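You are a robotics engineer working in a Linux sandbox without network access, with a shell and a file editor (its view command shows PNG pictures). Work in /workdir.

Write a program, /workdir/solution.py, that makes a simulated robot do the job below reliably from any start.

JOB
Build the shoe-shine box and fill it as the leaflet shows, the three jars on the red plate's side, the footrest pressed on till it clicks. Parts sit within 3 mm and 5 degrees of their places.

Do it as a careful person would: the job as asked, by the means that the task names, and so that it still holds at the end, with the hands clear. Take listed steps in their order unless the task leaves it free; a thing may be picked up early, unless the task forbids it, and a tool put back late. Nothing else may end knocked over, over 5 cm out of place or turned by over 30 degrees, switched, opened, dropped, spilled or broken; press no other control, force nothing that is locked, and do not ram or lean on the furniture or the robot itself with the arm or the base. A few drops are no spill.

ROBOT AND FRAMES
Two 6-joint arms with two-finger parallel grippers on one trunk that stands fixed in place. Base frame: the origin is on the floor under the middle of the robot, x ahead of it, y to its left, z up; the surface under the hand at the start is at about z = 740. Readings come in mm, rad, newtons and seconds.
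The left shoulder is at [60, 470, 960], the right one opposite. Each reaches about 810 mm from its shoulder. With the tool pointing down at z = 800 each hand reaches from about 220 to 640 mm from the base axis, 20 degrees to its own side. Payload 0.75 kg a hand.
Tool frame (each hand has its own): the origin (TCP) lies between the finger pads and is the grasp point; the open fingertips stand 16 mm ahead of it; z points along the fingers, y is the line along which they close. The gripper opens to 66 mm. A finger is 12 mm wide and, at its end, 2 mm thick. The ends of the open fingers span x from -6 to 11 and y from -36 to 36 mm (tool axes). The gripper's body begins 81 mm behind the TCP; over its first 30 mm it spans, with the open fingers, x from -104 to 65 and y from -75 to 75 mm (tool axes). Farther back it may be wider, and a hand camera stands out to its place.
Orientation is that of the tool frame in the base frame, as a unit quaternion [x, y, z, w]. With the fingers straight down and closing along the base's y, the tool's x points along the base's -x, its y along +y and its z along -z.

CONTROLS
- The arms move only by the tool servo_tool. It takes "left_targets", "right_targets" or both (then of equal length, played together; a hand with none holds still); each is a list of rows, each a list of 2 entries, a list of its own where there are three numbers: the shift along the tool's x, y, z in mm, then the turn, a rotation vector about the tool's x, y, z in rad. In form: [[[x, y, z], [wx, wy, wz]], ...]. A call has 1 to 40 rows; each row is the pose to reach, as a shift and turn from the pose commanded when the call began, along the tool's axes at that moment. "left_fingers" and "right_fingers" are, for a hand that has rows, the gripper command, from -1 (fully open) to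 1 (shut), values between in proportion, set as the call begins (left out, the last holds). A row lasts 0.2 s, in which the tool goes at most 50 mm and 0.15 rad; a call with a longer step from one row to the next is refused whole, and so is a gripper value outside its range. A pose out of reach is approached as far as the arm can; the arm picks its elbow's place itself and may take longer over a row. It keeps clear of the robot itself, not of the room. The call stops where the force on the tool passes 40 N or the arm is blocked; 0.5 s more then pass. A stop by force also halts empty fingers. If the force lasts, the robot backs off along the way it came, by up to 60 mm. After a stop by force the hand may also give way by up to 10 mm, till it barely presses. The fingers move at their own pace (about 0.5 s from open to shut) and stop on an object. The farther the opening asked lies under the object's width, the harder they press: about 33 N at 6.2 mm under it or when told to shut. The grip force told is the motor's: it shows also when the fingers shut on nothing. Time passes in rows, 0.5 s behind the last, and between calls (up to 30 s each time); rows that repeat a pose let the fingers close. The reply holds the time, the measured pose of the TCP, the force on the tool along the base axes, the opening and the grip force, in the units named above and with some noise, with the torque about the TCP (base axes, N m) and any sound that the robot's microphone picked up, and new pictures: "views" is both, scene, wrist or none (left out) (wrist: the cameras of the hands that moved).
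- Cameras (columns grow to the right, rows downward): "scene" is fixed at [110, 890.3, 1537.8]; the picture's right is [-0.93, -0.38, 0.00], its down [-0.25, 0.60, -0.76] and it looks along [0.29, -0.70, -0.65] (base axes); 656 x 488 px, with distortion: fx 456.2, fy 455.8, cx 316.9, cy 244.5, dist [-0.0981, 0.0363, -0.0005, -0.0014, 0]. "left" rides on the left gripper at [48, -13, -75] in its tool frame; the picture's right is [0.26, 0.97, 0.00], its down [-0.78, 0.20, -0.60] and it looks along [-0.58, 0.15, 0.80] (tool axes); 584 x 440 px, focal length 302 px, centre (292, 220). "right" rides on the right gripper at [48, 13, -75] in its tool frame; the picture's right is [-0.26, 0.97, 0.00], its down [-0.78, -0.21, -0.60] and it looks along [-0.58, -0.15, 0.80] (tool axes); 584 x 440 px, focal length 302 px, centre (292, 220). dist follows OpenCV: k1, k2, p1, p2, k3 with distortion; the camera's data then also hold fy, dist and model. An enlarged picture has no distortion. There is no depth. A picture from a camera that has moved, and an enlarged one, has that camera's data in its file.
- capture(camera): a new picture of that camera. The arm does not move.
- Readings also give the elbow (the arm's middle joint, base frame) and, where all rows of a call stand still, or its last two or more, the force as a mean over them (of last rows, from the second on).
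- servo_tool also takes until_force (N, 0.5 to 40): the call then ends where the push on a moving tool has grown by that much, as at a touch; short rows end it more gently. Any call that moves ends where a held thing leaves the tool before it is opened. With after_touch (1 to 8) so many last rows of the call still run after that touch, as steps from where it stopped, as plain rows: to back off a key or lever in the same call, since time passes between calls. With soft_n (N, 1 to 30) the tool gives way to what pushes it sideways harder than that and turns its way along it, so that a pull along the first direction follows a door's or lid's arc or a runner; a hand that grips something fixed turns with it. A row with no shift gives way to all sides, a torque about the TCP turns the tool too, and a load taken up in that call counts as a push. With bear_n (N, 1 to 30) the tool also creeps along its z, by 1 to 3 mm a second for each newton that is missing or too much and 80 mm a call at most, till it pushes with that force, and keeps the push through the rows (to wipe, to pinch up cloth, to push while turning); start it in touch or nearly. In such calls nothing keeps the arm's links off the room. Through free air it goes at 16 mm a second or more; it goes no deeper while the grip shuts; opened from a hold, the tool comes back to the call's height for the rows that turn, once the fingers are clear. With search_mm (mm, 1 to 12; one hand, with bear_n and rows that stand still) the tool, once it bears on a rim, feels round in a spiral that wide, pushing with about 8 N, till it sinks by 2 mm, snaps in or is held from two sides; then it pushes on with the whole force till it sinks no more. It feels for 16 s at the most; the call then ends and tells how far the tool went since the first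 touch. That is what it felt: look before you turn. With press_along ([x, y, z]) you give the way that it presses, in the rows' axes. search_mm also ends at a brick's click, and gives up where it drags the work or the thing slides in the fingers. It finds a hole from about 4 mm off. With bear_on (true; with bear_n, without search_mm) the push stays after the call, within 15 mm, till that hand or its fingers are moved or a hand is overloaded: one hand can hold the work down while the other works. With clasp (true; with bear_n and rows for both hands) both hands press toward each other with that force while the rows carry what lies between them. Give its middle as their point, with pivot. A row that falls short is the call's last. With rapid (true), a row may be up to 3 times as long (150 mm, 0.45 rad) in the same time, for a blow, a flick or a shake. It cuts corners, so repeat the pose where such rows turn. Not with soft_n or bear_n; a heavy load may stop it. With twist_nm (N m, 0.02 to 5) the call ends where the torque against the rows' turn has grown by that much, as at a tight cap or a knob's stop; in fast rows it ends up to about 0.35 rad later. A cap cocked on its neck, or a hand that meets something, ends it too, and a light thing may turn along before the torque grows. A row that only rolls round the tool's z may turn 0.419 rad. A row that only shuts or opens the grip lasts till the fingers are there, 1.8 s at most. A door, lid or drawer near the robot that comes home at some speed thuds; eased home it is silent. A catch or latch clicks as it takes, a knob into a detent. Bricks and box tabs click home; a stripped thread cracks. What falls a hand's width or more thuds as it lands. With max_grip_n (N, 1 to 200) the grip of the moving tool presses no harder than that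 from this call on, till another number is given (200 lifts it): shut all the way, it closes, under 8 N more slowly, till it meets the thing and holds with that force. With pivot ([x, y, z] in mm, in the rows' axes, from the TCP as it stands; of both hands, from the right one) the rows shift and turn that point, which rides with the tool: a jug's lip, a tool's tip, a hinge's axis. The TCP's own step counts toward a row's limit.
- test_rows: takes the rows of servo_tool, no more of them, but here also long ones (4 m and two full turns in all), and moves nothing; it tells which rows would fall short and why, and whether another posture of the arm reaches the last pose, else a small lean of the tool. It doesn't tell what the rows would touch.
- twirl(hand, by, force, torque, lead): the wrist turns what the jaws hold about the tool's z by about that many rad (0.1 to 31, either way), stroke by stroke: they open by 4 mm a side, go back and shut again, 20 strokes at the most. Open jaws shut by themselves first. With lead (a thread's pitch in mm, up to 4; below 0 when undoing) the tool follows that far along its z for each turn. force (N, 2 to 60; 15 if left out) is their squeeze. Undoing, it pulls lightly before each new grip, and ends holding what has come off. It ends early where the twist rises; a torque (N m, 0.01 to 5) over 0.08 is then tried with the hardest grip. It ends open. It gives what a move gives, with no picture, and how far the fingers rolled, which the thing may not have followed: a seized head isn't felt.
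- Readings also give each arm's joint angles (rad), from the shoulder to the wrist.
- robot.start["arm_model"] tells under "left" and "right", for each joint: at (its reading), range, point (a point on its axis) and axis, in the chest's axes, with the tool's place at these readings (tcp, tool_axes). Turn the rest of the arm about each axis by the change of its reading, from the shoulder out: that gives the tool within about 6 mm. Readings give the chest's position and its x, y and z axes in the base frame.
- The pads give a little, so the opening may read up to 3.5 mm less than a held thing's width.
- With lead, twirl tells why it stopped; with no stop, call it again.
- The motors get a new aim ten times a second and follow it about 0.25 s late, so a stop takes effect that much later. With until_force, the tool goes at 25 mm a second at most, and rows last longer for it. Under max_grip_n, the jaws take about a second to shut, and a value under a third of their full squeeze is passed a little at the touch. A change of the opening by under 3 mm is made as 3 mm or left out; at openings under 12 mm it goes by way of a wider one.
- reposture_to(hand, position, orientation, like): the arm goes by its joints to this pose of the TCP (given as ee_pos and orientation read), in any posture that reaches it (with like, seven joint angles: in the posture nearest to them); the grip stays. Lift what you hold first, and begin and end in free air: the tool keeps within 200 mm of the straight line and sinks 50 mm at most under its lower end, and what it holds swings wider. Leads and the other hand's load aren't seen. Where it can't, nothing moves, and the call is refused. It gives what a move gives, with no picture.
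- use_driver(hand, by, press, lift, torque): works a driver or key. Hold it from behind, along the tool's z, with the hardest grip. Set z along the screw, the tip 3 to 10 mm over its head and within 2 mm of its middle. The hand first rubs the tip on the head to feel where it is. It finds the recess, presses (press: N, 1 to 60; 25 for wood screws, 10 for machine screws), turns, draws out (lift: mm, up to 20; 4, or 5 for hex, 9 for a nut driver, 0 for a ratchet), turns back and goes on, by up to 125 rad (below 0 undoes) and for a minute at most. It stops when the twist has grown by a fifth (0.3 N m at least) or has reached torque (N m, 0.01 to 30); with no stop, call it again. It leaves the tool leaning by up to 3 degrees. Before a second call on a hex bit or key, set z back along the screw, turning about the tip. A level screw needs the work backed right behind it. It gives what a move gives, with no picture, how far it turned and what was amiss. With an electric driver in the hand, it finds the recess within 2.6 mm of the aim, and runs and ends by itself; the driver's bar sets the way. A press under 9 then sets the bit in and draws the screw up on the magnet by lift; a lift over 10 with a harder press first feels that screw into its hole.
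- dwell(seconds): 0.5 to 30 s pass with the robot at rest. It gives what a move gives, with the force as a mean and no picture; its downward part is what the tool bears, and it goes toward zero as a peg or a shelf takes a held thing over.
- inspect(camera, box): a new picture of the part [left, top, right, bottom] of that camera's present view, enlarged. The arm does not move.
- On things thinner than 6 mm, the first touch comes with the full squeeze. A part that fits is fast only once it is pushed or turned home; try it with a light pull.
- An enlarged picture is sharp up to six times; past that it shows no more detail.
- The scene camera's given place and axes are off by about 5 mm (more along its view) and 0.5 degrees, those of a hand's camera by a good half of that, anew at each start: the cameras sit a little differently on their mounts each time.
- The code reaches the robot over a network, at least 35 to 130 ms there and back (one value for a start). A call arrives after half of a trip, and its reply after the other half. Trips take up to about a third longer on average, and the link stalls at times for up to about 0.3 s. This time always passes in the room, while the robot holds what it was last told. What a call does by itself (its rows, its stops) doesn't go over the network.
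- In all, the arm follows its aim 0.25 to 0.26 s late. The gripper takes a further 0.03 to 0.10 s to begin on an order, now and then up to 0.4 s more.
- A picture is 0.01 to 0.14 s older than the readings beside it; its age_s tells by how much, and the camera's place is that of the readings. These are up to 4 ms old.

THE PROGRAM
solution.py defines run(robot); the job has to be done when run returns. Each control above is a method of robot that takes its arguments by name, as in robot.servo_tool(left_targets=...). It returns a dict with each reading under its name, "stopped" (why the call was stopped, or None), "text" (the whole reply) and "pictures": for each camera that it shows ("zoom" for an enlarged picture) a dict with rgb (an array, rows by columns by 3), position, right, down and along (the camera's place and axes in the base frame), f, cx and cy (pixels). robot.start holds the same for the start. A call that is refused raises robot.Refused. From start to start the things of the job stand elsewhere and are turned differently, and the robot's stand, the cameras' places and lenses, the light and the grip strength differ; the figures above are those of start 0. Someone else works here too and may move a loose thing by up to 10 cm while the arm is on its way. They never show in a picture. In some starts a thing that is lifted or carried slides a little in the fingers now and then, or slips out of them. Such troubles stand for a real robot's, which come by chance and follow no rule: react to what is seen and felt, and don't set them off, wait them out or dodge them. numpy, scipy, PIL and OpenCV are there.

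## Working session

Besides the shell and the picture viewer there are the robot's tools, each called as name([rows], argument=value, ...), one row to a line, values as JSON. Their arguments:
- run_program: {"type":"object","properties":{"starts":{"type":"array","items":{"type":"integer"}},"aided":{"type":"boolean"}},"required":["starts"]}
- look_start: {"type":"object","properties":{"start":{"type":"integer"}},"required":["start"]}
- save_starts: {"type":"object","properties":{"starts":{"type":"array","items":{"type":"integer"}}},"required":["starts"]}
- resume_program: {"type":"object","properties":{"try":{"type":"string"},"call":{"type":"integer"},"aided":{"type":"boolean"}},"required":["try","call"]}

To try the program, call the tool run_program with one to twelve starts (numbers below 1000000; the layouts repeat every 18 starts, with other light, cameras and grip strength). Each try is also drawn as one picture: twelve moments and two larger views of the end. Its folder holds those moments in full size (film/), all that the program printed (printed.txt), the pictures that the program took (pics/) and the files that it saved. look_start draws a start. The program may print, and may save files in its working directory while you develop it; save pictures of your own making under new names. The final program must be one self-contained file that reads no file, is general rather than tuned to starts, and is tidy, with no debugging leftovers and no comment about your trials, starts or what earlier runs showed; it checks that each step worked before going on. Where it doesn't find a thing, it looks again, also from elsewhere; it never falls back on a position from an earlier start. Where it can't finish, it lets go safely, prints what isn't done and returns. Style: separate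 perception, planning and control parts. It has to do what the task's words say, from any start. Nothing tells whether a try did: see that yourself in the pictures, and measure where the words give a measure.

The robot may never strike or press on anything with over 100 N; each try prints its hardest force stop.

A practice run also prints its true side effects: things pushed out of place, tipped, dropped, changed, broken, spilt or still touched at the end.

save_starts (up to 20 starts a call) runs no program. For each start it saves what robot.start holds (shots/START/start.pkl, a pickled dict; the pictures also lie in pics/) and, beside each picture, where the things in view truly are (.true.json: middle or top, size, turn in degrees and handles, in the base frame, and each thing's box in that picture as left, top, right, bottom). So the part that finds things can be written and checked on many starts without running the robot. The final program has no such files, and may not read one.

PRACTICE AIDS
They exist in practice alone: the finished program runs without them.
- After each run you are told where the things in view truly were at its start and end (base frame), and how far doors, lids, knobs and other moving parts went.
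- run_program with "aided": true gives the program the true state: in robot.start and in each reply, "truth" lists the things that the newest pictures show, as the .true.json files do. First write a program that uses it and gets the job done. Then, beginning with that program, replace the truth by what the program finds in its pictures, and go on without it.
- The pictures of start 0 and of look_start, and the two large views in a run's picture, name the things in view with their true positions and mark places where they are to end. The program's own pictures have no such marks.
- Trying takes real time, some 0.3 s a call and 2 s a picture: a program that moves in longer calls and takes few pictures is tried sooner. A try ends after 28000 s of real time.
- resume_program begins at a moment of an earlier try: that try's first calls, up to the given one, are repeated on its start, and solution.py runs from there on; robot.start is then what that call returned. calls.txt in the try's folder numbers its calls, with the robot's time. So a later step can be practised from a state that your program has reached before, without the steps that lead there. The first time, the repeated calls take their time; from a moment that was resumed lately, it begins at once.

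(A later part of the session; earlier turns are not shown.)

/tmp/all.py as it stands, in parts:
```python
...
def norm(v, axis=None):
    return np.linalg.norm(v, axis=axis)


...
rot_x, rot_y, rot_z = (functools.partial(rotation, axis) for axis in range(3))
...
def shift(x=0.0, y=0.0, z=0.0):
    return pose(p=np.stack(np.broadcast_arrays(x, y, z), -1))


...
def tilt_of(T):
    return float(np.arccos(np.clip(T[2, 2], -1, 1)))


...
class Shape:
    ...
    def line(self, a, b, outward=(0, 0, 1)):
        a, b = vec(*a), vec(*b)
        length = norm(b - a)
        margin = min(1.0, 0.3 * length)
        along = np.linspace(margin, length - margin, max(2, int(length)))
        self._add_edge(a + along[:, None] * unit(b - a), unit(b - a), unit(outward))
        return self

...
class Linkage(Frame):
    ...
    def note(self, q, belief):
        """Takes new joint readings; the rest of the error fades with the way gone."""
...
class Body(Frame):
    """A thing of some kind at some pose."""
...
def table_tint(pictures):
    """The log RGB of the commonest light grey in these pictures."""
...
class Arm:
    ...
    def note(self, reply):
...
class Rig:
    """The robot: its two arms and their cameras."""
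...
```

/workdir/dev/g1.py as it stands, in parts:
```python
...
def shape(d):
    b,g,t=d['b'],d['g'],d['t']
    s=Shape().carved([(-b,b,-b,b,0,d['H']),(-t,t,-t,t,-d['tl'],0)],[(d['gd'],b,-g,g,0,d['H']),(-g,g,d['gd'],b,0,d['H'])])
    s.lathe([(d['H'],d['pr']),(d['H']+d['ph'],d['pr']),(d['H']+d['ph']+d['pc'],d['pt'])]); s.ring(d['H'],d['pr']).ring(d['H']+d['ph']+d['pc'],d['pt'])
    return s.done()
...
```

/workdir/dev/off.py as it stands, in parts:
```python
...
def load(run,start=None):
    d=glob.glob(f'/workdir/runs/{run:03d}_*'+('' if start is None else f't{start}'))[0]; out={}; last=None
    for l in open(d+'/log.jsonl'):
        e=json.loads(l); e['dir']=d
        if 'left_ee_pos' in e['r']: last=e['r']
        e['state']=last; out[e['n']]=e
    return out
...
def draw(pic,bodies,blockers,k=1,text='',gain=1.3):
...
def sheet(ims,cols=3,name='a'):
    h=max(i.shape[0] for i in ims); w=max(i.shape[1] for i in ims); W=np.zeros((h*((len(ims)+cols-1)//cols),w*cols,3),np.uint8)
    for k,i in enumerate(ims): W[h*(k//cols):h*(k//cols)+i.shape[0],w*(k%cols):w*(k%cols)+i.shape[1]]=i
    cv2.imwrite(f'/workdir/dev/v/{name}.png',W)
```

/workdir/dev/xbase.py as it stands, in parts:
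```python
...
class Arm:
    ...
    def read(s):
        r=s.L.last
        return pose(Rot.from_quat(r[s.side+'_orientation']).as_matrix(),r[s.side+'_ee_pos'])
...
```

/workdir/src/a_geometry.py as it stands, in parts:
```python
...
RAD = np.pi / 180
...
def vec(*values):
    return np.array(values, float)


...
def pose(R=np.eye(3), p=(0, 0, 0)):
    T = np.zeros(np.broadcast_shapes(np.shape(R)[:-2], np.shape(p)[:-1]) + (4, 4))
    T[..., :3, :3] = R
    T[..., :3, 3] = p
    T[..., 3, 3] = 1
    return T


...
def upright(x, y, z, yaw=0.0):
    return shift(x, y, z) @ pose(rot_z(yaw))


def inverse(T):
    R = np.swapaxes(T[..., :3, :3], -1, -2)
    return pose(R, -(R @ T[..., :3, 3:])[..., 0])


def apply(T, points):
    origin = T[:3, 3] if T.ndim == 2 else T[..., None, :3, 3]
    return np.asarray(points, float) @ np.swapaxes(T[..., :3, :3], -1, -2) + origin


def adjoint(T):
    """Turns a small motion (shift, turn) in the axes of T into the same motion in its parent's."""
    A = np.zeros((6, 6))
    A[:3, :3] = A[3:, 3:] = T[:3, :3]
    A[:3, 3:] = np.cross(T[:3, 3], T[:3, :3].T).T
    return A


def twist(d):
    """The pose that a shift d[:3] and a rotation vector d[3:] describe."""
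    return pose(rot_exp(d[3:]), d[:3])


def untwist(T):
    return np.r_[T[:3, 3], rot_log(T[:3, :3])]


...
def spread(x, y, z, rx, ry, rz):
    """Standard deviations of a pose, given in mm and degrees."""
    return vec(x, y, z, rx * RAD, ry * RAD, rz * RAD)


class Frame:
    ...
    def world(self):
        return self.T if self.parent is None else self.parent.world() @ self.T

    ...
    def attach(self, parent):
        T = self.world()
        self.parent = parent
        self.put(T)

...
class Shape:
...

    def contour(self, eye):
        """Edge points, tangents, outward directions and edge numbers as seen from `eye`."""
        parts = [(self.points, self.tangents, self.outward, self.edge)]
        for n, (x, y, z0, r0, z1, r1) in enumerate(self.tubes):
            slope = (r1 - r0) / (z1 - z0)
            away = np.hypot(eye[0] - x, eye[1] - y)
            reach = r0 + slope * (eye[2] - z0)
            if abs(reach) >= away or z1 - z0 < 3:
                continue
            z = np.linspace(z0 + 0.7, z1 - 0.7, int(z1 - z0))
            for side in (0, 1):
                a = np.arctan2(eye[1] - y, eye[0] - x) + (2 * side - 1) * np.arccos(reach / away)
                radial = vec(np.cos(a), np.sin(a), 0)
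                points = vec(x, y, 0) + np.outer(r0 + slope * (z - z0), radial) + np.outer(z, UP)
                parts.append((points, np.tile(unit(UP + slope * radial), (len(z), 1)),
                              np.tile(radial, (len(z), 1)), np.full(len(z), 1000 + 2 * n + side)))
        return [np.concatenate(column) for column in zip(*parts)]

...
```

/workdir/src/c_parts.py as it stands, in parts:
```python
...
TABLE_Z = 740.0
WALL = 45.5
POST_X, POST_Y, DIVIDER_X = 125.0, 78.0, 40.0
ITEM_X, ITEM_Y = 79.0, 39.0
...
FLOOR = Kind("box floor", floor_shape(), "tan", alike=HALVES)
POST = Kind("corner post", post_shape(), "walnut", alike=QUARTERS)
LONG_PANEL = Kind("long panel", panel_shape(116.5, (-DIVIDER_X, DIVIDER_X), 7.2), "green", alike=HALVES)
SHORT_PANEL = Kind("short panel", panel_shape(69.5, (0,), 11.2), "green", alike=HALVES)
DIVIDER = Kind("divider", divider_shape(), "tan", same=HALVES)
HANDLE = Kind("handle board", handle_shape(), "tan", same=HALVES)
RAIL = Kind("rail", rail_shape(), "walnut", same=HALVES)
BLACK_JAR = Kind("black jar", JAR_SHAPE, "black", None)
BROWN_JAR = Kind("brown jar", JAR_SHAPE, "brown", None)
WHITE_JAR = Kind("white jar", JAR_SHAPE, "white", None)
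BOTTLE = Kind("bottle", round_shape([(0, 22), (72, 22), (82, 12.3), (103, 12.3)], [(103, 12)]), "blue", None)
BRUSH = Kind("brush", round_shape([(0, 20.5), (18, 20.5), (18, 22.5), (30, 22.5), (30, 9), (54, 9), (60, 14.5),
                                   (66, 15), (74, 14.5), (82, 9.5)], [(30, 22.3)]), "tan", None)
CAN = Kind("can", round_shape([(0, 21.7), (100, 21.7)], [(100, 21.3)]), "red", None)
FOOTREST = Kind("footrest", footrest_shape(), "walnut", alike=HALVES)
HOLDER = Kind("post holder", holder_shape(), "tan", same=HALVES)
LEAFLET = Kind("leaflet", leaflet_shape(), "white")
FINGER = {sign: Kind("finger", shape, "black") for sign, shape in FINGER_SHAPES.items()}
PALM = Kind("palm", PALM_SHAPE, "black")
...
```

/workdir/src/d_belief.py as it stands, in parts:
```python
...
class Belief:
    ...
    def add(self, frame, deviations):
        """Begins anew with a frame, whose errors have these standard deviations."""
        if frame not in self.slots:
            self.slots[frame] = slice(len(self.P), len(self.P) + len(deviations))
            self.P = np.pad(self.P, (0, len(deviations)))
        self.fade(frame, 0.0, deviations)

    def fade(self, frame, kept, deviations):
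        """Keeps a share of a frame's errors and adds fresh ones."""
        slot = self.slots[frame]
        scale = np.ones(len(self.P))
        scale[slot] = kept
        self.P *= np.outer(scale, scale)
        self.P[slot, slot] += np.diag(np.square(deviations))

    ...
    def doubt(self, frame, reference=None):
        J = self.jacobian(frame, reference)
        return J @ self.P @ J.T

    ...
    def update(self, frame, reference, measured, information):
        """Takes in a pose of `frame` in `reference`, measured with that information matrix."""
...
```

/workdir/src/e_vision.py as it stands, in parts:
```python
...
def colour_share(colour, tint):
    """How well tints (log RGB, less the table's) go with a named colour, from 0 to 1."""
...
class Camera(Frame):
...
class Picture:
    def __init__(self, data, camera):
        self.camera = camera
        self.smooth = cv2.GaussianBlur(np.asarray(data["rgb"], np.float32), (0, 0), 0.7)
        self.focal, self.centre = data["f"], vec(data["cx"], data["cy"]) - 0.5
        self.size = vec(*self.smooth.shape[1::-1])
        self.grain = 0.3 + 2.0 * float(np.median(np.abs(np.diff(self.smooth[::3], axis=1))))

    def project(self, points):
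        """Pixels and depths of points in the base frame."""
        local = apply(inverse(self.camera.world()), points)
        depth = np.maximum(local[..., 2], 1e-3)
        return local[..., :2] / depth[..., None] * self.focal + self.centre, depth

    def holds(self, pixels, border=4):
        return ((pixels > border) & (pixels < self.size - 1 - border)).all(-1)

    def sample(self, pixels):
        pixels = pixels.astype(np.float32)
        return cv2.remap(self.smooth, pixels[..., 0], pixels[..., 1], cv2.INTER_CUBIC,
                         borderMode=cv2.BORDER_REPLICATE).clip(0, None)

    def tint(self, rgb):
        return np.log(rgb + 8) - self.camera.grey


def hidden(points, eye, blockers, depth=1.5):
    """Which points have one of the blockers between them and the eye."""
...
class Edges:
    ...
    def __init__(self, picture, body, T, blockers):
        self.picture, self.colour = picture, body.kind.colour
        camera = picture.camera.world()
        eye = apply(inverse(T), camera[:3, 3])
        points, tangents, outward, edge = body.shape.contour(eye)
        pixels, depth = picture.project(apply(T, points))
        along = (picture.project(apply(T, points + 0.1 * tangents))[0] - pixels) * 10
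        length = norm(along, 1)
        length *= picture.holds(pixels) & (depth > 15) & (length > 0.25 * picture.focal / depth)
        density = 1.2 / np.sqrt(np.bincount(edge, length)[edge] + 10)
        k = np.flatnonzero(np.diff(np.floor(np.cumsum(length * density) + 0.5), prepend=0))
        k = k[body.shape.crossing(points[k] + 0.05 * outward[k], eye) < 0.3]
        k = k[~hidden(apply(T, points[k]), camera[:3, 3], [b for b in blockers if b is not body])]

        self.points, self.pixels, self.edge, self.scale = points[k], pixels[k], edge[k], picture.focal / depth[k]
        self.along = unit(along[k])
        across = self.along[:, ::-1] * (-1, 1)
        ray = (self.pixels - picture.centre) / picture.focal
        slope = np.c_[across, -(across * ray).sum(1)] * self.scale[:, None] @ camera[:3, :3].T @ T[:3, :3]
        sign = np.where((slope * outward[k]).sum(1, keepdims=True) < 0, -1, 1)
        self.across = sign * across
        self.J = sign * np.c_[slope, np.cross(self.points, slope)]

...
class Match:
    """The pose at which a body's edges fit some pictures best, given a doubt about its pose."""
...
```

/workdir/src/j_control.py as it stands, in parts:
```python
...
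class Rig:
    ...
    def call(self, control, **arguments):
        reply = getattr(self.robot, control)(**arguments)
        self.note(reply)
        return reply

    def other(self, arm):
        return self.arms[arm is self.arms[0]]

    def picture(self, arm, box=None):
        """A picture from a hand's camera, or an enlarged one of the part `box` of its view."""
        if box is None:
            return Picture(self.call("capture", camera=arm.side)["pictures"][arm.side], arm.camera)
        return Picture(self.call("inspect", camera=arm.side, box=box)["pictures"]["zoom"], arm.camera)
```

View /workdir/dev/v/a.png

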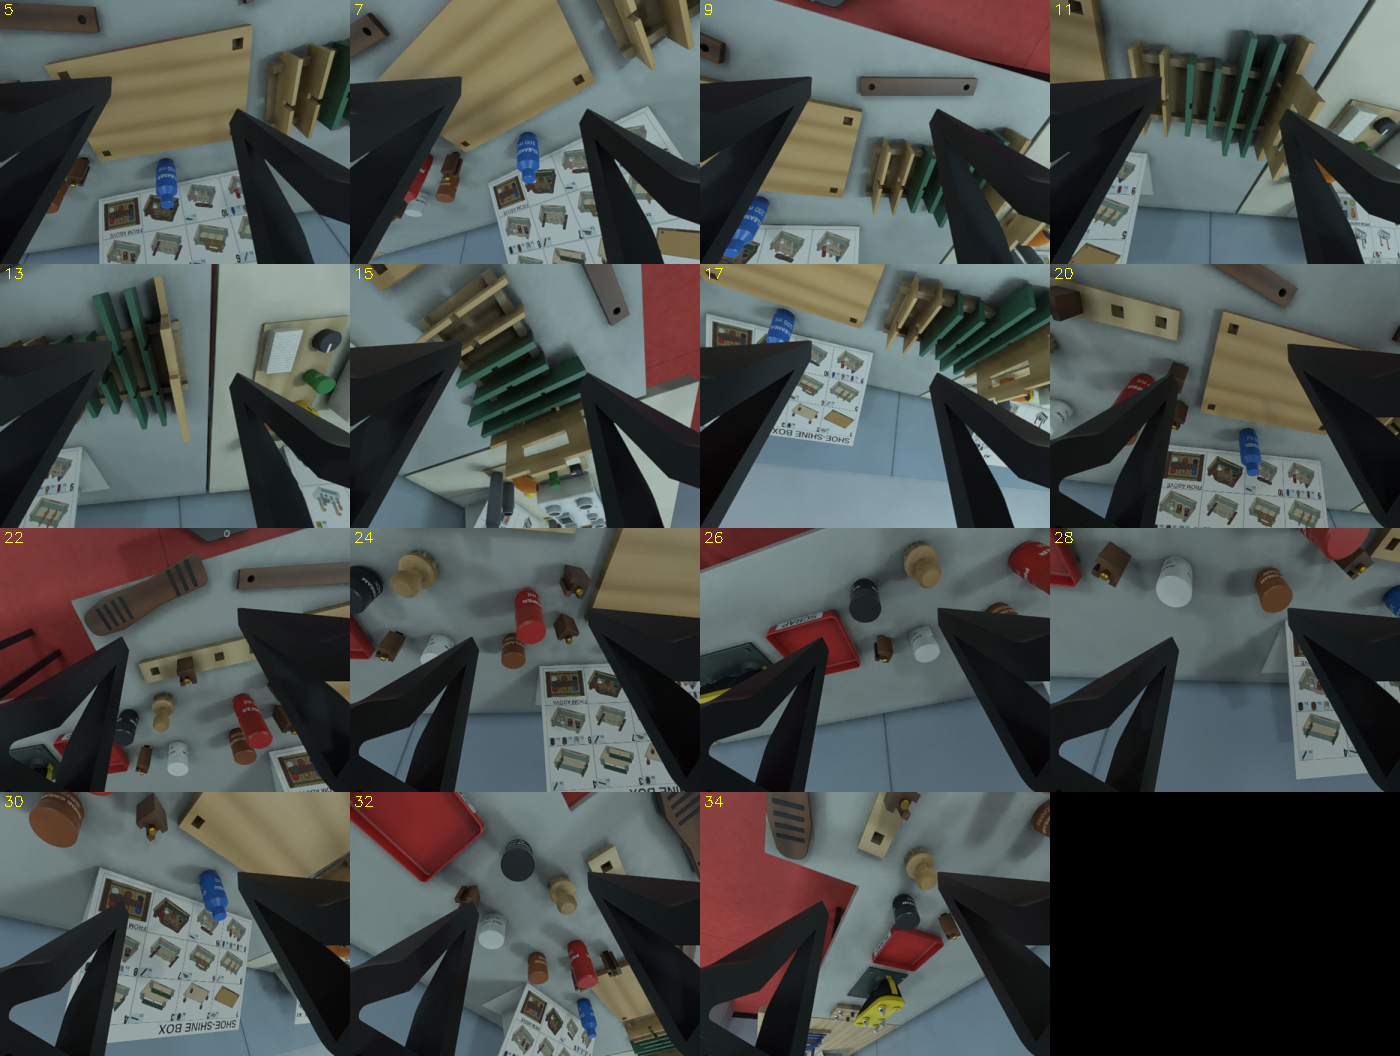

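```bash
cd /workdir && python3 - <<'E'
import re
p='src/d_belief.py'; s=open(p).read()
s=s.replace('''    def fade(self, frame, kept''','''    def remove(self, frame):
        gone = self.slots.pop(frame)
        self.P = np.delete(np.delete(self.P, gone, 0), gone, 1)
        size = gone.stop - gone.start
        self.slots = {f: s if s.start < gone.start else slice(s.start - size, s.stop - size)
                      for f, s in self.slots.items()}

    def fade(self, frame, kept''')
open(p,'w').write(s)
p='src/e_vision.py'; s=open(p).read()
s=s.replace('''    def __init__(self, data, camera):
        self.camera = camera
''','''    """A picture, its camera, and the robot's own parts that may screen things in it."""

    def __init__(self, data, camera, screens):
        self.camera, self.screens, self.shares = camera, screens, {}
''')
s=s.replace('''    def project(self, points):''','''    def keep(self, belief):
        """Cuts the picture loose from the moving camera, so that it can be used later on."""
        still = Camera(np.eye(4), self.camera)
        still.grey = self.camera.grey
        belief.add(still, np.zeros(6))
        belief.attach(still, None)
        self.camera = still
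        self.screens = [Body(b.kind, inverse(still.world()) @ b.world(), still) for b in self.screens]

    @functools.cached_property
    def unscreened(self):
        """1 where the picture shows something other than the robot."""
        pixels = np.stack(np.meshgrid(*(np.arange(1.5, n, 4) for n in self.size)), -1)
        rays = np.dstack([(pixels - self.centre) / self.focal, np.ones(pixels.shape[:2])])
        T = self.camera.world()
        covered = hidden(apply(T, 400 * rays.reshape(-1, 3)), T[:3, 3], self.screens, 0.1)
        free = cv2.erode(np.uint8(~covered).reshape(rays.shape[:2]), np.ones((3, 3), np.uint8))
        return cv2.resize(free, self.smooth.shape[1::-1], interpolation=cv2.INTER_NEAREST)

    def share(self, colour):
        """How well each pixel goes with the colour, from 0 to 255."""
        if colour not in self.shares:
            self.shares[colour] = np.uint8(255 * colour_share(colour, self.tint(self.smooth))) * self.unscreened
        return self.shares[colour]

    def project(self, points):''')
s=s.replace("[b for b in blockers if b is not body])]","[b for b in blockers + picture.screens if b is not body])]")
open(p,'w').write(s)
p='src/j_control.py'; s=open(p).read()
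s=s.replace('''        if box is None:
            return Picture(self.call("capture", camera=arm.side)["pictures"][arm.side], arm.camera)
        return Picture(self.call("inspect", camera=arm.side, box=box)["pictures"]["zoom"], arm.camera)''','''        if box is None:
            data = self.call("capture", camera=arm.side)["pictures"][arm.side]
        else:
            data = self.call("inspect", camera=arm.side, box=box)["pictures"]["zoom"]
        return Picture(data, arm.camera, [*arm.fingers.values(), *self.other(arm).bodies])''')
open(p,'w').write(s)
E
cat > src/f_search.py <<'E'


# ======================================================================================
# Perception: finding things
# ======================================================================================

TABLE_AREA = (vec(230, -640), vec(860, 700))


def resting(kind, turn, height):
    """The pose of a thing that is turned so and rests at that height, centred on the origin."""
    corners = np.vstack(kind.shape.corners) @ turn.T
    middle = turn @ kind.shape.middle
    return pose(turn, (-middle[0], -middle[1], height - corners[:, 2].min()))


def level_doubt(T, across, up, tilt, yaw):
    """The covariance, in its own axes, of a thing that may be off so much in the room's axes."""
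    root = np.kron(np.eye(2), T[:3, :3].T) * spread(across, across, up, tilt, tilt, yaw)
    return root @ root.T


class Chart:
    """How strongly the colours show, taking many pictures together, in the space over the table."""

    CELL = 3.0

    def __init__(self, pictures, area):
        self.pictures, self.low = pictures, area[0]
        self.size = tuple(((area[1] - area[0]) / self.CELL).astype(int))
        self.layers = {}

    def layer(self, colour, z):
        if (colour, z) not in self.layers:
            total, weights = np.zeros((2, *self.size[::-1]), np.float32)
            plane = np.array([[self.CELL, 0, self.low[0]], [0, self.CELL, self.low[1]], [0, 0, z], [0, 0, 1]])
            for p in self.pictures:
                H = np.c_[np.eye(3, 2) * p.focal, np.r_[p.centre, 1]] @ inverse(p.camera.world())[:3] @ plane
                depth = H[2, 0] * np.arange(self.size[0]) + H[2, 1] * np.arange(self.size[1])[:, None] + H[2, 2]
                weight = np.float32((depth > 30) * (250 / np.maximum(depth, 200)) ** 3)
                for sums, image in ((total, p.share(colour)), (weights, p.unscreened)):
                    sums += weight * cv2.warpPerspective(image, H, self.size,
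                                                         flags=cv2.INTER_LINEAR | cv2.WARP_INVERSE_MAP)
            self.layers[colour, z] = total / 255 / (weights + 0.03)
        return self.layers[colour, z]

    def _stencils(self, kind, rest):
        """For some heights, a picture that is positive in the thing and negative round it."""
        heights = apply(rest, np.vstack(kind.shape.corners))[:, 2]
        half = int((kind.shape.radius + 14) / self.CELL)
        x, y = np.meshgrid(*[np.arange(-half, half + 1) * self.CELL] * 2)
        stencils = {}
        for z in np.round((heights.min() + np.ptp(heights) * vec(0.2, 0.55, 0.9)) / 4) * 4:
            points = apply(inverse(rest), np.c_[x.ravel(), y.ravel(), np.full(x.size, z)])
            distance = kind.shape.distance(points).reshape(x.shape)
            inside, outside = distance < 1, (distance > 4) & (distance < 14)
            stencils[z] = np.float32(inside / (inside.sum() + 1) - 0.7 * outside / (outside.sum() + 1))
        return half, stencils

    def peaks(self, kind, rest, count):
        """The poses, turned and shifted from `rest`, at which the colours suggest such a thing."""
        half, stencils = self._stencils(kind, rest)
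        period = 2 * np.pi / (max(len(kind.same), len(kind.alike)) if rest[2, 2] > 0.9 else 1)
        best, yaws = np.zeros((2, *self.size[::-1]), np.float32)
        for yaw in np.linspace(0, period, int(period * kind.shape.radius / 9) + 1, endpoint=False):
            turn = cv2.getRotationMatrix2D((half, half), -yaw / RAD, 1)
            score = sum(cv2.filter2D(self.layer(kind.colour, z), -1, cv2.warpAffine(s, turn, s.shape),
                                     borderType=cv2.BORDER_CONSTANT) for z, s in stencils.items()) / len(stencils)
            yaws[score > best] = yaw
            best = np.maximum(best, score)
        rows, columns = np.nonzero((best == cv2.dilate(best, np.ones((9, 9), np.uint8))) & (best > 0.1))
        order = np.argsort(-best[rows, columns])[:count]
        return [upright(*(self.low + self.CELL * vec(c, r)), 0, yaws[r, c]) @ rest
                for r, c in zip(rows[order], columns[order])]


def best_pictures(body, pictures, blockers, count):
    """The pictures that show most of a body, and largest."""
    points = apply(body.world(), body.shape.spots)
    worth = []
    for picture in pictures:
        pixels, depth = picture.project(points)
        seen = picture.holds(pixels) & (depth > 15)
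        seen[seen] = ~hidden(points[seen], picture.camera.world()[:3, 3],
                             [b for b in blockers + picture.screens if b is not body])
        worth.append(seen.mean() ** 1.5 * picture.focal / max(depth.mean(), 150))
    return [pictures[k] for k in np.argsort(worth)[::-1][:count] if worth[k] > 0.1]


def colour_fill(body, picture, blockers):
    """The share of a body's unhidden surface that shows its colour."""
    points = apply(body.world(), body.shape.spots)
    pixels, depth = picture.project(points)
    seen = picture.holds(pixels) & (depth > 15)
    seen[seen] = ~hidden(points[seen], picture.camera.world()[:3, 3],
                         [b for b in blockers + picture.screens if b is not body])
    if not seen.any():
        return 0.0
    return float(colour_share(body.kind.colour, picture.tint(picture.sample(pixels[None, seen]))).mean())


class Guess:
    """A thing that may be there, fitted to the pictures that show it best."""

    def __init__(self, belief, kind, T, doubt, pictures, blockers):
        self.body, self.doubt = Body(kind, T), doubt
        self.pictures = best_pictures(self.body, pictures, blockers, 4)
        fits, counts, fills = [], [], []
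        for picture in self.pictures:
            through = adjoint(inverse(self.body.T) @ picture.camera.world())
            aside = through @ belief.doubt(picture.camera) @ through.T
            match = Match(self.body, [picture], self.doubt + aside, blockers)
            fitted = Body(kind, match.T)
            fits.append(match.support * match.count - 0.5 * match.strain ** 2)
            counts.append(match.count)
            fills.append(colour_fill(fitted, picture, blockers))
            if match.support > 0.4:
                gain = self.doubt @ np.linalg.solve(np.eye(6) + match.information @ (self.doubt + aside),
                                                    match.information)
                seen = untwist(inverse(self.body.T) @ match.T)
                self.body.T = self.body.T @ twist(self.doubt @ np.linalg.solve(self.doubt + aside + 1e-9 * np.eye(6), seen))
                self.doubt = self.doubt - gain @ self.doubt
        self.support = sum(fits) / (sum(counts) + 10)
        self.fill = np.dot(fills, counts) / (sum(counts) + 1)
        self.score = self.support * (0.6 + 0.4 * self.fill)
E
python3 - <<'E'
p='/workdir/src/a_geometry.py'; s=open(p).read()
s=s.replace('''    def contour(self, eye):''','''    @functools.cached_property
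    def spots(self):
        """Some points spread evenly through the volume."""
        points = np.random.default_rng(0).uniform(self.low, self.high, (3000, 3))
        return points[self.distance(points) < 0][:120]

    def contour(self, eye):''')
open(p,'w').write(s)
E
cat >> dev/off.py <<'E'
def truth(start):
    seen={}
    for c in ['scene','left','right']:
        for t in json.load(open(f'/workdir/shots/{start%18}/pics/000_{c}.true.json'))['things']: seen[(t['name'],tuple(t['centre']))]=t
    return list(seen.values())
class Fake:
    Refused=Exception
    def __init__(s,r): s.start=r
E
python3 - <<'E'
exec(open('/workdir/dev/off.py').read())
import collections
print(collections.Counter((t['name'],tuple(t['size']),t['tilt'],t['centre'][2]) for s in range(18) for t in truth(s)))
E
```

```text
Counter({('corner post', (28.0, 28.0, 70.0), 0, 775.0): 65, ('long green panel', (233.0, 10.0, 46.0), 0, 769.0): 36, ('short green panel', (139.0, 10.0, 46.0), 0, 769.0): 36, ('slotted divider', (153.0, 6.0, 46.0), 0, 769.0): 36, ('brown rail', (28.0, 190.0, 12.0), 0, 746.0): 36, ('box floor', (290.0, 197.0, 20.0), 0, 750.0): 18, ('handle board', (247.0, 10.0, 135.0), 0, 813.0): 18, ('black cream jar', (47.0, 47.0, 62.0), 0, 771.0): 18, ('brown cream jar', (47.0, 47.0, 62.0), 0, 771.0): 17, ('corner post', (28.0, 28.0, 70.0), 0, 780.0): 3, ('corner post', (28.0, 28.0, 70.0), 90, 754.0): 3, ('white cream jar', (47.0, 47.0, 62.0), 0, 771.0): 2})
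```

```bash
cd /workdir && python3 - <<'E'
p='src/f_search.py'; s=open(p).read()
i=s.index('def best_pictures')
s=s[:i]+'''def in_sight(body, picture, blockers):
    """The pixels of those of a body's spots that the picture shows, and their share of all."""
    points = apply(body.world(), body.shape.spots)
    pixels, depth = picture.project(points)
    seen = picture.holds(pixels) & (depth > 15)
    seen[seen] = ~hidden(points[seen], picture.camera.world()[:3, 3],
                         [b for b in blockers + picture.screens if b is not body])
    return pixels[seen], seen.mean()


def best_pictures(body, pictures, blockers, count):
    """The pictures that show most of a body, and largest."""
    worth = [in_sight(body, p, blockers)[1] ** 1.5 * p.focal / max(p.project(body.world()[:3, 3])[1], 150)
             for p in pictures]
    return [pictures[k] for k in np.argsort(worth)[::-1][:count] if worth[k] > 0.1]


def colour_fill(body, picture, blockers):
    """The share of a body, as far as it is in sight, that shows its colour."""
    pixels, share = in_sight(body, picture, blockers)
    return float(colour_share(body.kind.colour, picture.tint(picture.sample(pixels[None]))).mean()) if share else 0.0


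def overlap(a, b):
    """The share of the body a that lies inside the body b."""
    return float((b.shape.distance(apply(inverse(b.world()) @ a.world(), a.shape.spots)) < 1).mean())


class Guess:
    """A thing that may be there, fitted to the pictures that show it best."""

    def __init__(self, belief, kind, T, doubt, pictures, blockers):
        self.body = body = Body(kind, T)
        self.pictures = best_pictures(body, pictures, blockers, 4)
        fit = fill = count = 0
        for picture in self.pictures:
            through = adjoint(inverse(body.T) @ picture.camera.world())
            both = doubt + through @ belief.doubt(picture.camera) @ through.T + 1e-9 * np.eye(6)
            match = Match(body, [picture], both, blockers)
            fit += match.support * match.count - 0.5 * match.strain ** 2
            fill += match.count * colour_fill(Body(kind, match.T), picture, blockers)
            count += match.count
            if match.support > 0.4:
                body.T = body.T @ twist(doubt @ np.linalg.solve(both, untwist(inverse(body.T) @ match.T)))
                doubt = doubt - doubt @ np.linalg.solve(np.eye(6) + match.information @ both, match.information) @ doubt
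        self.support, self.fill = fit / (count + 10), fill / (count + 1)
        self.score = self.support * (0.5 + 0.5 * self.fill)


class Scene:
    """The things on the table, as far as they are known."""

    def __init__(self, belief):
        self.belief, self.things = belief, []

    def all(self, kind):
        return [body for body in self.things if body.kind is kind]

    def see(self, body, picture, least=0.45):
        """Fits a body to a picture and, if it fits well, takes that in. Gives the match, or None."""
        match = Match(body, [picture], self.belief.doubt(body, picture.camera), self.things)
        if match.support < least or match.count < 10 or match.strain > 6:
            return None
        self.belief.update(body, picture.camera, inverse(picture.camera.world()) @ match.T, match.information)
        return match

    def forget(self, body):
        self.things.remove(body)
        self.belief.remove(body)

    def take(self, guess, doubt):
        """Adds a guessed thing to the scene."""
        body = guess.body
        self.things.append(body)
        self.belief.begin(body, doubt)
        for picture in guess.pictures:
            self.see(body, picture)
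        return body

    def choose(self, kind, count, places, pictures, doubts, least=0.3):
        """Adds the `count` things of a kind that fit the pictures best, starting from `places`."""
        def free(body):
            return all(max(overlap(body, other), overlap(other, body)) < 0.25 for other in self.things)

        guesses = [Guess(self.belief, kind, T, level_doubt(T, *doubts), pictures, self.things)
                   for T in places if free(Body(kind, T))]
        self.debug = guesses
        chosen = []
        for guess in sorted(guesses, key=lambda g: -g.score):
            if len(chosen) < count and guess.score > least and free(guess.body):
                chosen.append(self.take(guess, level_doubt(guess.body.T, *doubts)))
        return chosen

    def find(self, kind, count, chart, rests):
        places = [T @ pose(rot_z(turn)) for rest in rests for T in chart.peaks(kind, rest, count + 4)
                  for turn in (kind.alike if kind is FOOTREST else [0])]
        size = kind.shape.radius
        slack = 4 + size / 25
        return self.choose(kind, count, places, chart.pictures, (slack, 1.0, 0.1, slack / size / RAD))

    def find_in_rack(self, kind, count, pictures):
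        """Looks for boards in the rack's other slots, beside those that are known."""
        boards = [body.world() for body in self.things if body.kind in BOARDS and tilt_of(body.world()) < 0.2]
        places = []
        for T in [board @ shift(y=slot * RACK_PITCH) for board in boards for slot in (-2, -1, 1, 2)]:
            if all(norm(T[:3, 3] - other[:3, 3]) > RACK_PITCH / 2 for other in places + boards):
                places.append(T)
        return self.choose(kind, count, places, pictures, (2.0, 0.5, 0.5, 0.7))

    def find_missing(self, wanted, pictures, area=TABLE_AREA):
        """Looks for those of the wanted things (kind: number) that are not known."""
        chart = Chart(pictures, area)
        for kind, number in wanted.items():
            if kind in BOARDS and len(self.all(kind)) < number:
                self.find_in_rack(kind, number - len(self.all(kind)), pictures)
            if len(self.all(kind)) < number:
                self.find(kind, number - len(self.all(kind)), chart, rests_of(kind))


def rests_of(kind):
    """How a thing may stand or lie on the table."""
    if kind is FLOOR:
        return [upright(0, 0, TABLE_Z + 20)]
    rests = [resting(kind, np.eye(3), TABLE_Z + (RACK_BASE if kind in BOARDS else 2 if kind is POST else 0))]
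    if kind is POST:
        rests.append(resting(kind, rot_y(np.pi / 2), TABLE_Z))
    return rests
'''
open(p,'w').write(s)
p='src/d_belief.py'; s=open(p).read()
s=s.replace('''    def remove(self, frame):''','''    def begin(self, frame, covariance):
        self.add(frame, np.zeros(6))
        self.P[self.slots[frame], self.slots[frame]] = covariance

    def remove(self, frame):''')
open(p,'w').write(s)
p='src/c_parts.py'; s=open(p).read()
s=s.replace('''FINGER = {sign''','''BOARDS = (LONG_PANEL, SHORT_PANEL, DIVIDER, HANDLE)
KIT = {FLOOR: 1, LONG_PANEL: 2, SHORT_PANEL: 2, HANDLE: 1, DIVIDER: 2, LEAFLET: 1, HOLDER: 1, FOOTREST: 1, RAIL: 2,
       BOTTLE: 1, CAN: 1, BRUSH: 1, BROWN_JAR: 1, BLACK_JAR: 1, POST: 4, WHITE_JAR: 1}
FINGER = {sign''')
s=s.replace("WALL = 45.5\n","RACK_PITCH, RACK_BASE = 40.0, 6.0\nWALL = 45.5\n")
open(p,'w').write(s)
E
cat > dev/t2.py <<'E'
exec(open('/workdir/dev/off.py').read())
NAMES={'corner post':POST,'long green panel':LONG_PANEL,'short green panel':SHORT_PANEL,'slotted divider':DIVIDER,'brown rail':RAIL,'box floor':FLOOR,'handle board':HANDLE,'black cream jar':BLACK_JAR,'brown cream jar':BROWN_JAR,'white cream jar':WHITE_JAR}
def survey(start,run=13):
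    L=load(run,start); rig=Rig(Fake(L[0]['r'])); S=Scene(rig.belief); pics=[]; floor=None
    for arm in rig.arms:
        mine=[]
        for n,e in L.items():
            if e['call']!='capture' or e['kw']['camera']!=arm.side: continue
            rig.note(e['state']); p=Picture(data(e),arm.camera,[*arm.fingers.values(),*rig.other(arm).bodies]); p.n=n
            if not mine:
                arm.camera.grey=table_tint([p])
                for f in arm.fingers.values(): S.see(f,p)
            if floor is None:
                floor=(S.choose(FLOOR,1,Chart([p],TABLE_AREA).peaks(FLOOR,rests_of(FLOOR)[0],3),[p],(10,.3,.05,4),.45)+[None])[0]
            else: S.see(floor,p,.5)
            p.keep(rig.belief); pics.append(p); mine.append(p)
        g=table_tint(mine)
        for p in mine: p.camera.grey=g; p.shares={}
    return rig,S,pics
if __name__=='__main__':
  for start in map(int,sys.argv[1:]):
    t0=time.time(); rig,S,pics=survey(start); t1=time.time(); line=[]
    for kind,number in KIT.items():
        if kind is FLOOR: continue
        S.debug=[]; S.find_missing({kind:number},pics)
        sc=sorted(S.debug,key=lambda g:-g.score); got=[g for g in sc if g.body in S.things]; rest=[g for g in sc if g.body not in S.things and all(norm(g.body.T[:3,3]-h.body.T[:3,3])>25 for h in got)]
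        line.append('%s %s|%s'%(kind.name[:7],','.join('%d'%(100*g.score) for g in got),'%d'%(100*rest[0].score) if rest else ''))
    err=[]
    for t in truth(start):
        d=min([norm(apply(b.world(),b.shape.middle)[:2]-t['centre'][:2]) for b in S.all(NAMES[t['name']])]+[999]); err.append(d)
        if d>5: line.append('!!%s %d'%(t['name'],d))
    print(start,'%.0f+%.0fs'%(t1-t0,time.time()-t1),'err %.1f'%np.median(err),'; '.join(line),flush=True)
    sheet([draw(p,S.things,S.things,.6,str(p.n)) for p in pics],4,'s%d'%start)
E
export OMP_NUM_THREADS=1 OPENBLAS_NUM_THREADS=1; python3 dev/t2.py 109 & python3 dev/t2.py 102; wait
```

```text
109 1+11s err 7.2 long pa 79,68|31; short p 72,63|4; handle  72|14; divider 76,75|3; leaflet 43|31; post ho 60|; footres 77|15; rail 80,78|9; bottle 51|16; can 49|8; brush 64|6; brown j 53|; black j 63|13; corner  47,30|28; white j 42|8; !!box floor 5; !!long green panel 8; !!short green panel 7; !!slotted divider 7; !!brown rail 6; !!long green panel 7; !!short green panel 7; !!slotted divider 6; !!handle board 8; !!corner post 280; !!corner post 195; !!corner post 168; !!brown cream jar 5
102 1+11s err 7.0 long pa 75,69|30; short p 65,60|2; handle  72|15; divider 76,72|1; leaflet 48|19; post ho 71|; footres 66|10; rail 74|11; bottle 49|6; can 39|9; brush 44|24; brown j 43|; black j 48|10; corner  56,39|27; white j 36|13; !!box floor 6; !!long green panel 6; !!short green panel 7; !!slotted divider 7; !!brown rail 6; !!long green panel 6; !!short green panel 6; !!slotted divider 6; !!brown rail 234; !!handle board 7; !!corner post 6; !!corner post 188; !!corner post 43; !!corner post 7; !!black cream jar 7; !!brown cream jar 7
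```

View /workdir/dev/v/s102.png

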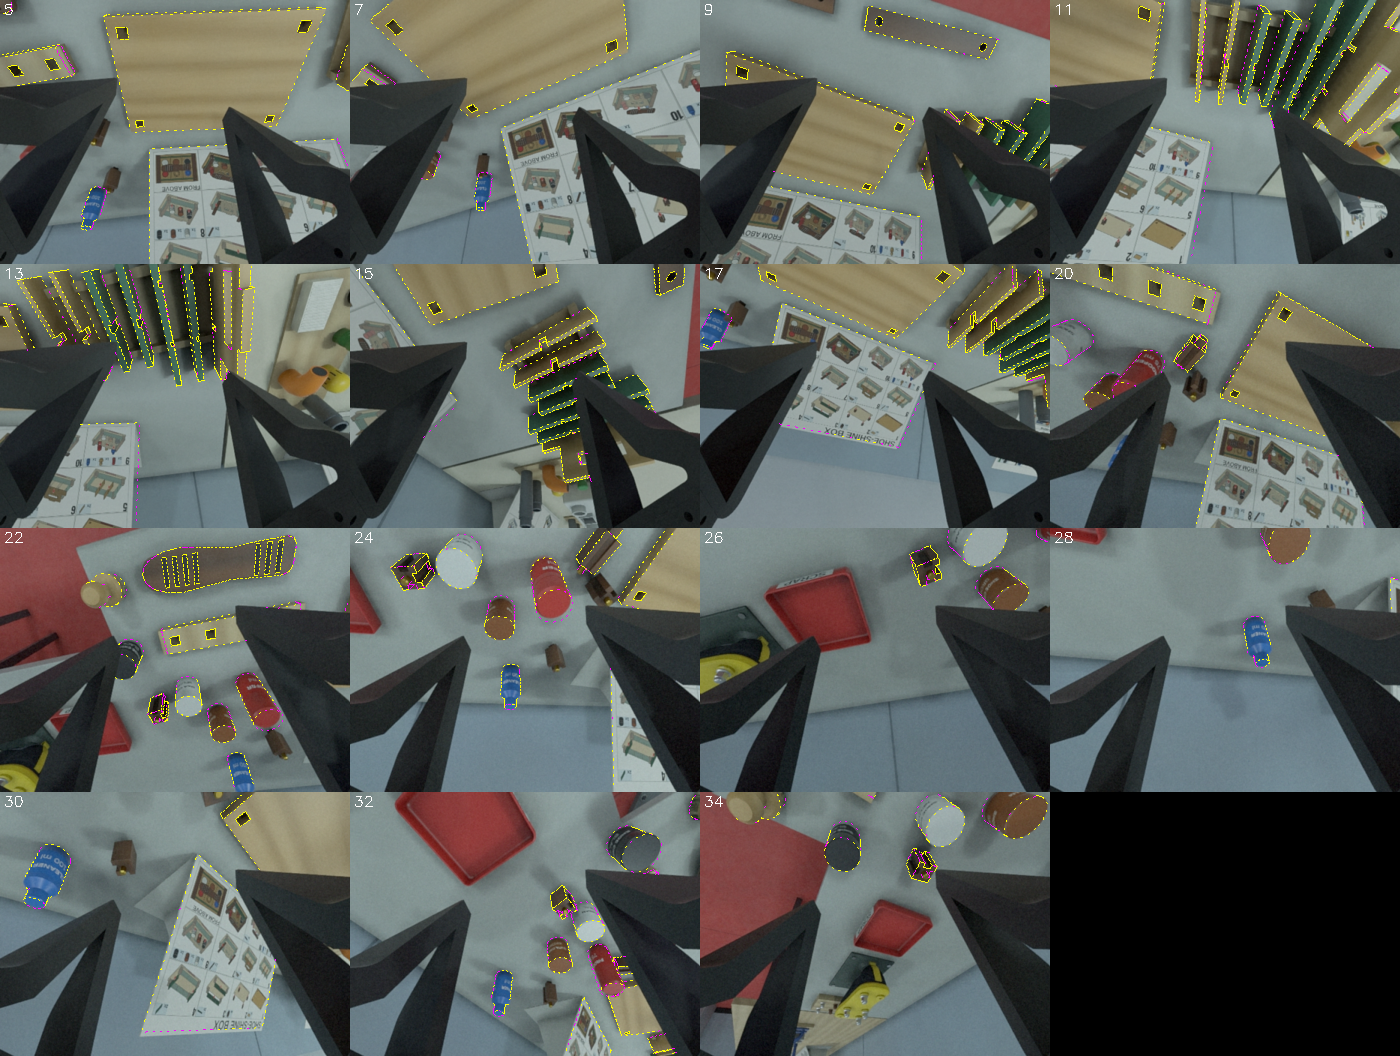

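```bash
cd /workdir && cat > dev/t3.py <<'E'
import sys; a=sys.argv[1:]; sys.argv=sys.argv[:1]
exec(open('/workdir/dev/t2.py').read())
ims=[]
for start in map(int,a):
    rig,S,pics=survey(start); S.find_missing({k:n for k,n in KIT.items() if k not in(POST,WHITE_JAR)},pics)
    off=S.all(FLOOR)[0].T[:2,3]-[t for t in truth(start) if t['name']=='box floor'][0]['centre'][:2]
    C=Chart(pics,TABLE_AREA); print(start,'peaks',[T[:2,3].round().tolist() for T in C.peaks(POST,rests_of(POST)[0],6)])
    for t in truth(start):
        if t['name']!='corner post' or t['tilt']: continue
        out=[]
        for k in range(4):
            T=upright(*(off+t['centre'][:2]),t['centre'][2]-23,t['yaw']*RAD+k*np.pi/2); g=Guess(S.belief,POST,T,level_doubt(T,5,2,.1,8),pics,S.things); out.append('%.2f/%.2f'%(g.support,g.fill))
            if k==0:
                p=g.pictures[0]; u=p.project(apply(g.body.T,(0,0,23)))[0].astype(int).clip(40,p.size.astype(int)-40)
                ims.append(draw(p,[],[],3,'',1.8)[3*(u[1]-40):3*(u[1]+40),3*(u[0]-40):3*(u[0]+40)]); px,_=in_sight(g.body,p,S.things); c=p.sample(px[None])[0]
        print('  ',t['centre'],out,np.median(c,0).round(),np.median(-np.diff(p.tint(c),axis=1),0),'grain %.1f'%p.grain)
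sheet(ims,6)
E
export OMP_NUM_THREADS=1 OPENBLAS_NUM_THREADS=1; python3 dev/t3.py 102 109 105
```

```text
102 peaks [[287.0, 230.0], [287.0, 209.0], [308.0, -274.0], [284.0, 332.0], [317.0, -157.0], [287.0, 143.0]]
   [682.0, -104.0, 775.0] ['0.61/0.91', '0.46/0.91', '0.38/0.93', '0.45/0.87'] [50. 41. 31.] [0.3  0.22] grain 2.4
   [534.0, -68.0, 775.0] ['0.66/0.83', '0.60/0.81', '0.56/0.83', '0.63/0.82'] [33. 24. 18.] [0.28 0.19] grain 2.3
   [531.0, -331.0, 775.0] ['0.66/0.85', '0.57/0.83', '0.45/0.84', '0.56/0.84'] [41. 35. 27.] [0.26 0.16] grain 2.3
109 peaks [[329.0, -148.0], [359.0, 2.0], [344.0, -67.0], [350.0, -40.0], [335.0, -115.0], [353.0, 230.0]]
   [606.0, -107.0, 775.0] ['0.70/0.90', '0.53/0.91', '0.42/0.88', '0.54/0.86'] [57. 47. 36.] [0.28 0.16] grain 1.2
   [522.0, -116.0, 775.0] ['0.77/0.89', '0.69/0.91', '0.50/0.91', '0.61/0.91'] [48. 44. 36.] [0.24 0.13] grain 1.2
   [445.0, -270.0, 780.0] ['0.72/0.84', '0.57/0.88', '0.42/0.88', '0.58/0.84'] [49. 40. 30.] [0.3  0.21] grain 1.2
   [659.0, -426.0, 775.0] ['0.77/0.92', '0.70/0.92', '0.53/0.90', '0.57/0.90'] [53. 42. 31.] [0.32 0.23] grain 1.1
105 peaks [[296.0, -82.0], [287.0, 92.0], [284.0, -214.0], [284.0, 185.0], [287.0, -172.0], [287.0, 128.0]]
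   [537.0, -489.0, 775.0] ['0.73/0.85', '0.62/0.87', '0.50/0.85', '0.64/0.83'] [56. 46. 34.] [0.29 0.19] grain 1.3
   [601.0, 36.0, 775.0] ['0.72/0.91', '0.63/0.89', '0.52/0.88', '0.63/0.87'] [45. 41. 35.] [0.25 0.17] grain 1.5
   [601.0, -129.0, 775.0] ['0.74/0.89', '0.57/0.86', '0.45/0.88', '0.59/0.86'] [54. 43. 33.] [0.3 0.2] grain 1.4
   [453.0, -494.0, 775.0] ['0.75/0.89', '0.66/0.84', '0.54/0.90', '0.66/0.90'] [48. 43. 35.] [0.26 0.15] grain 1.3
```

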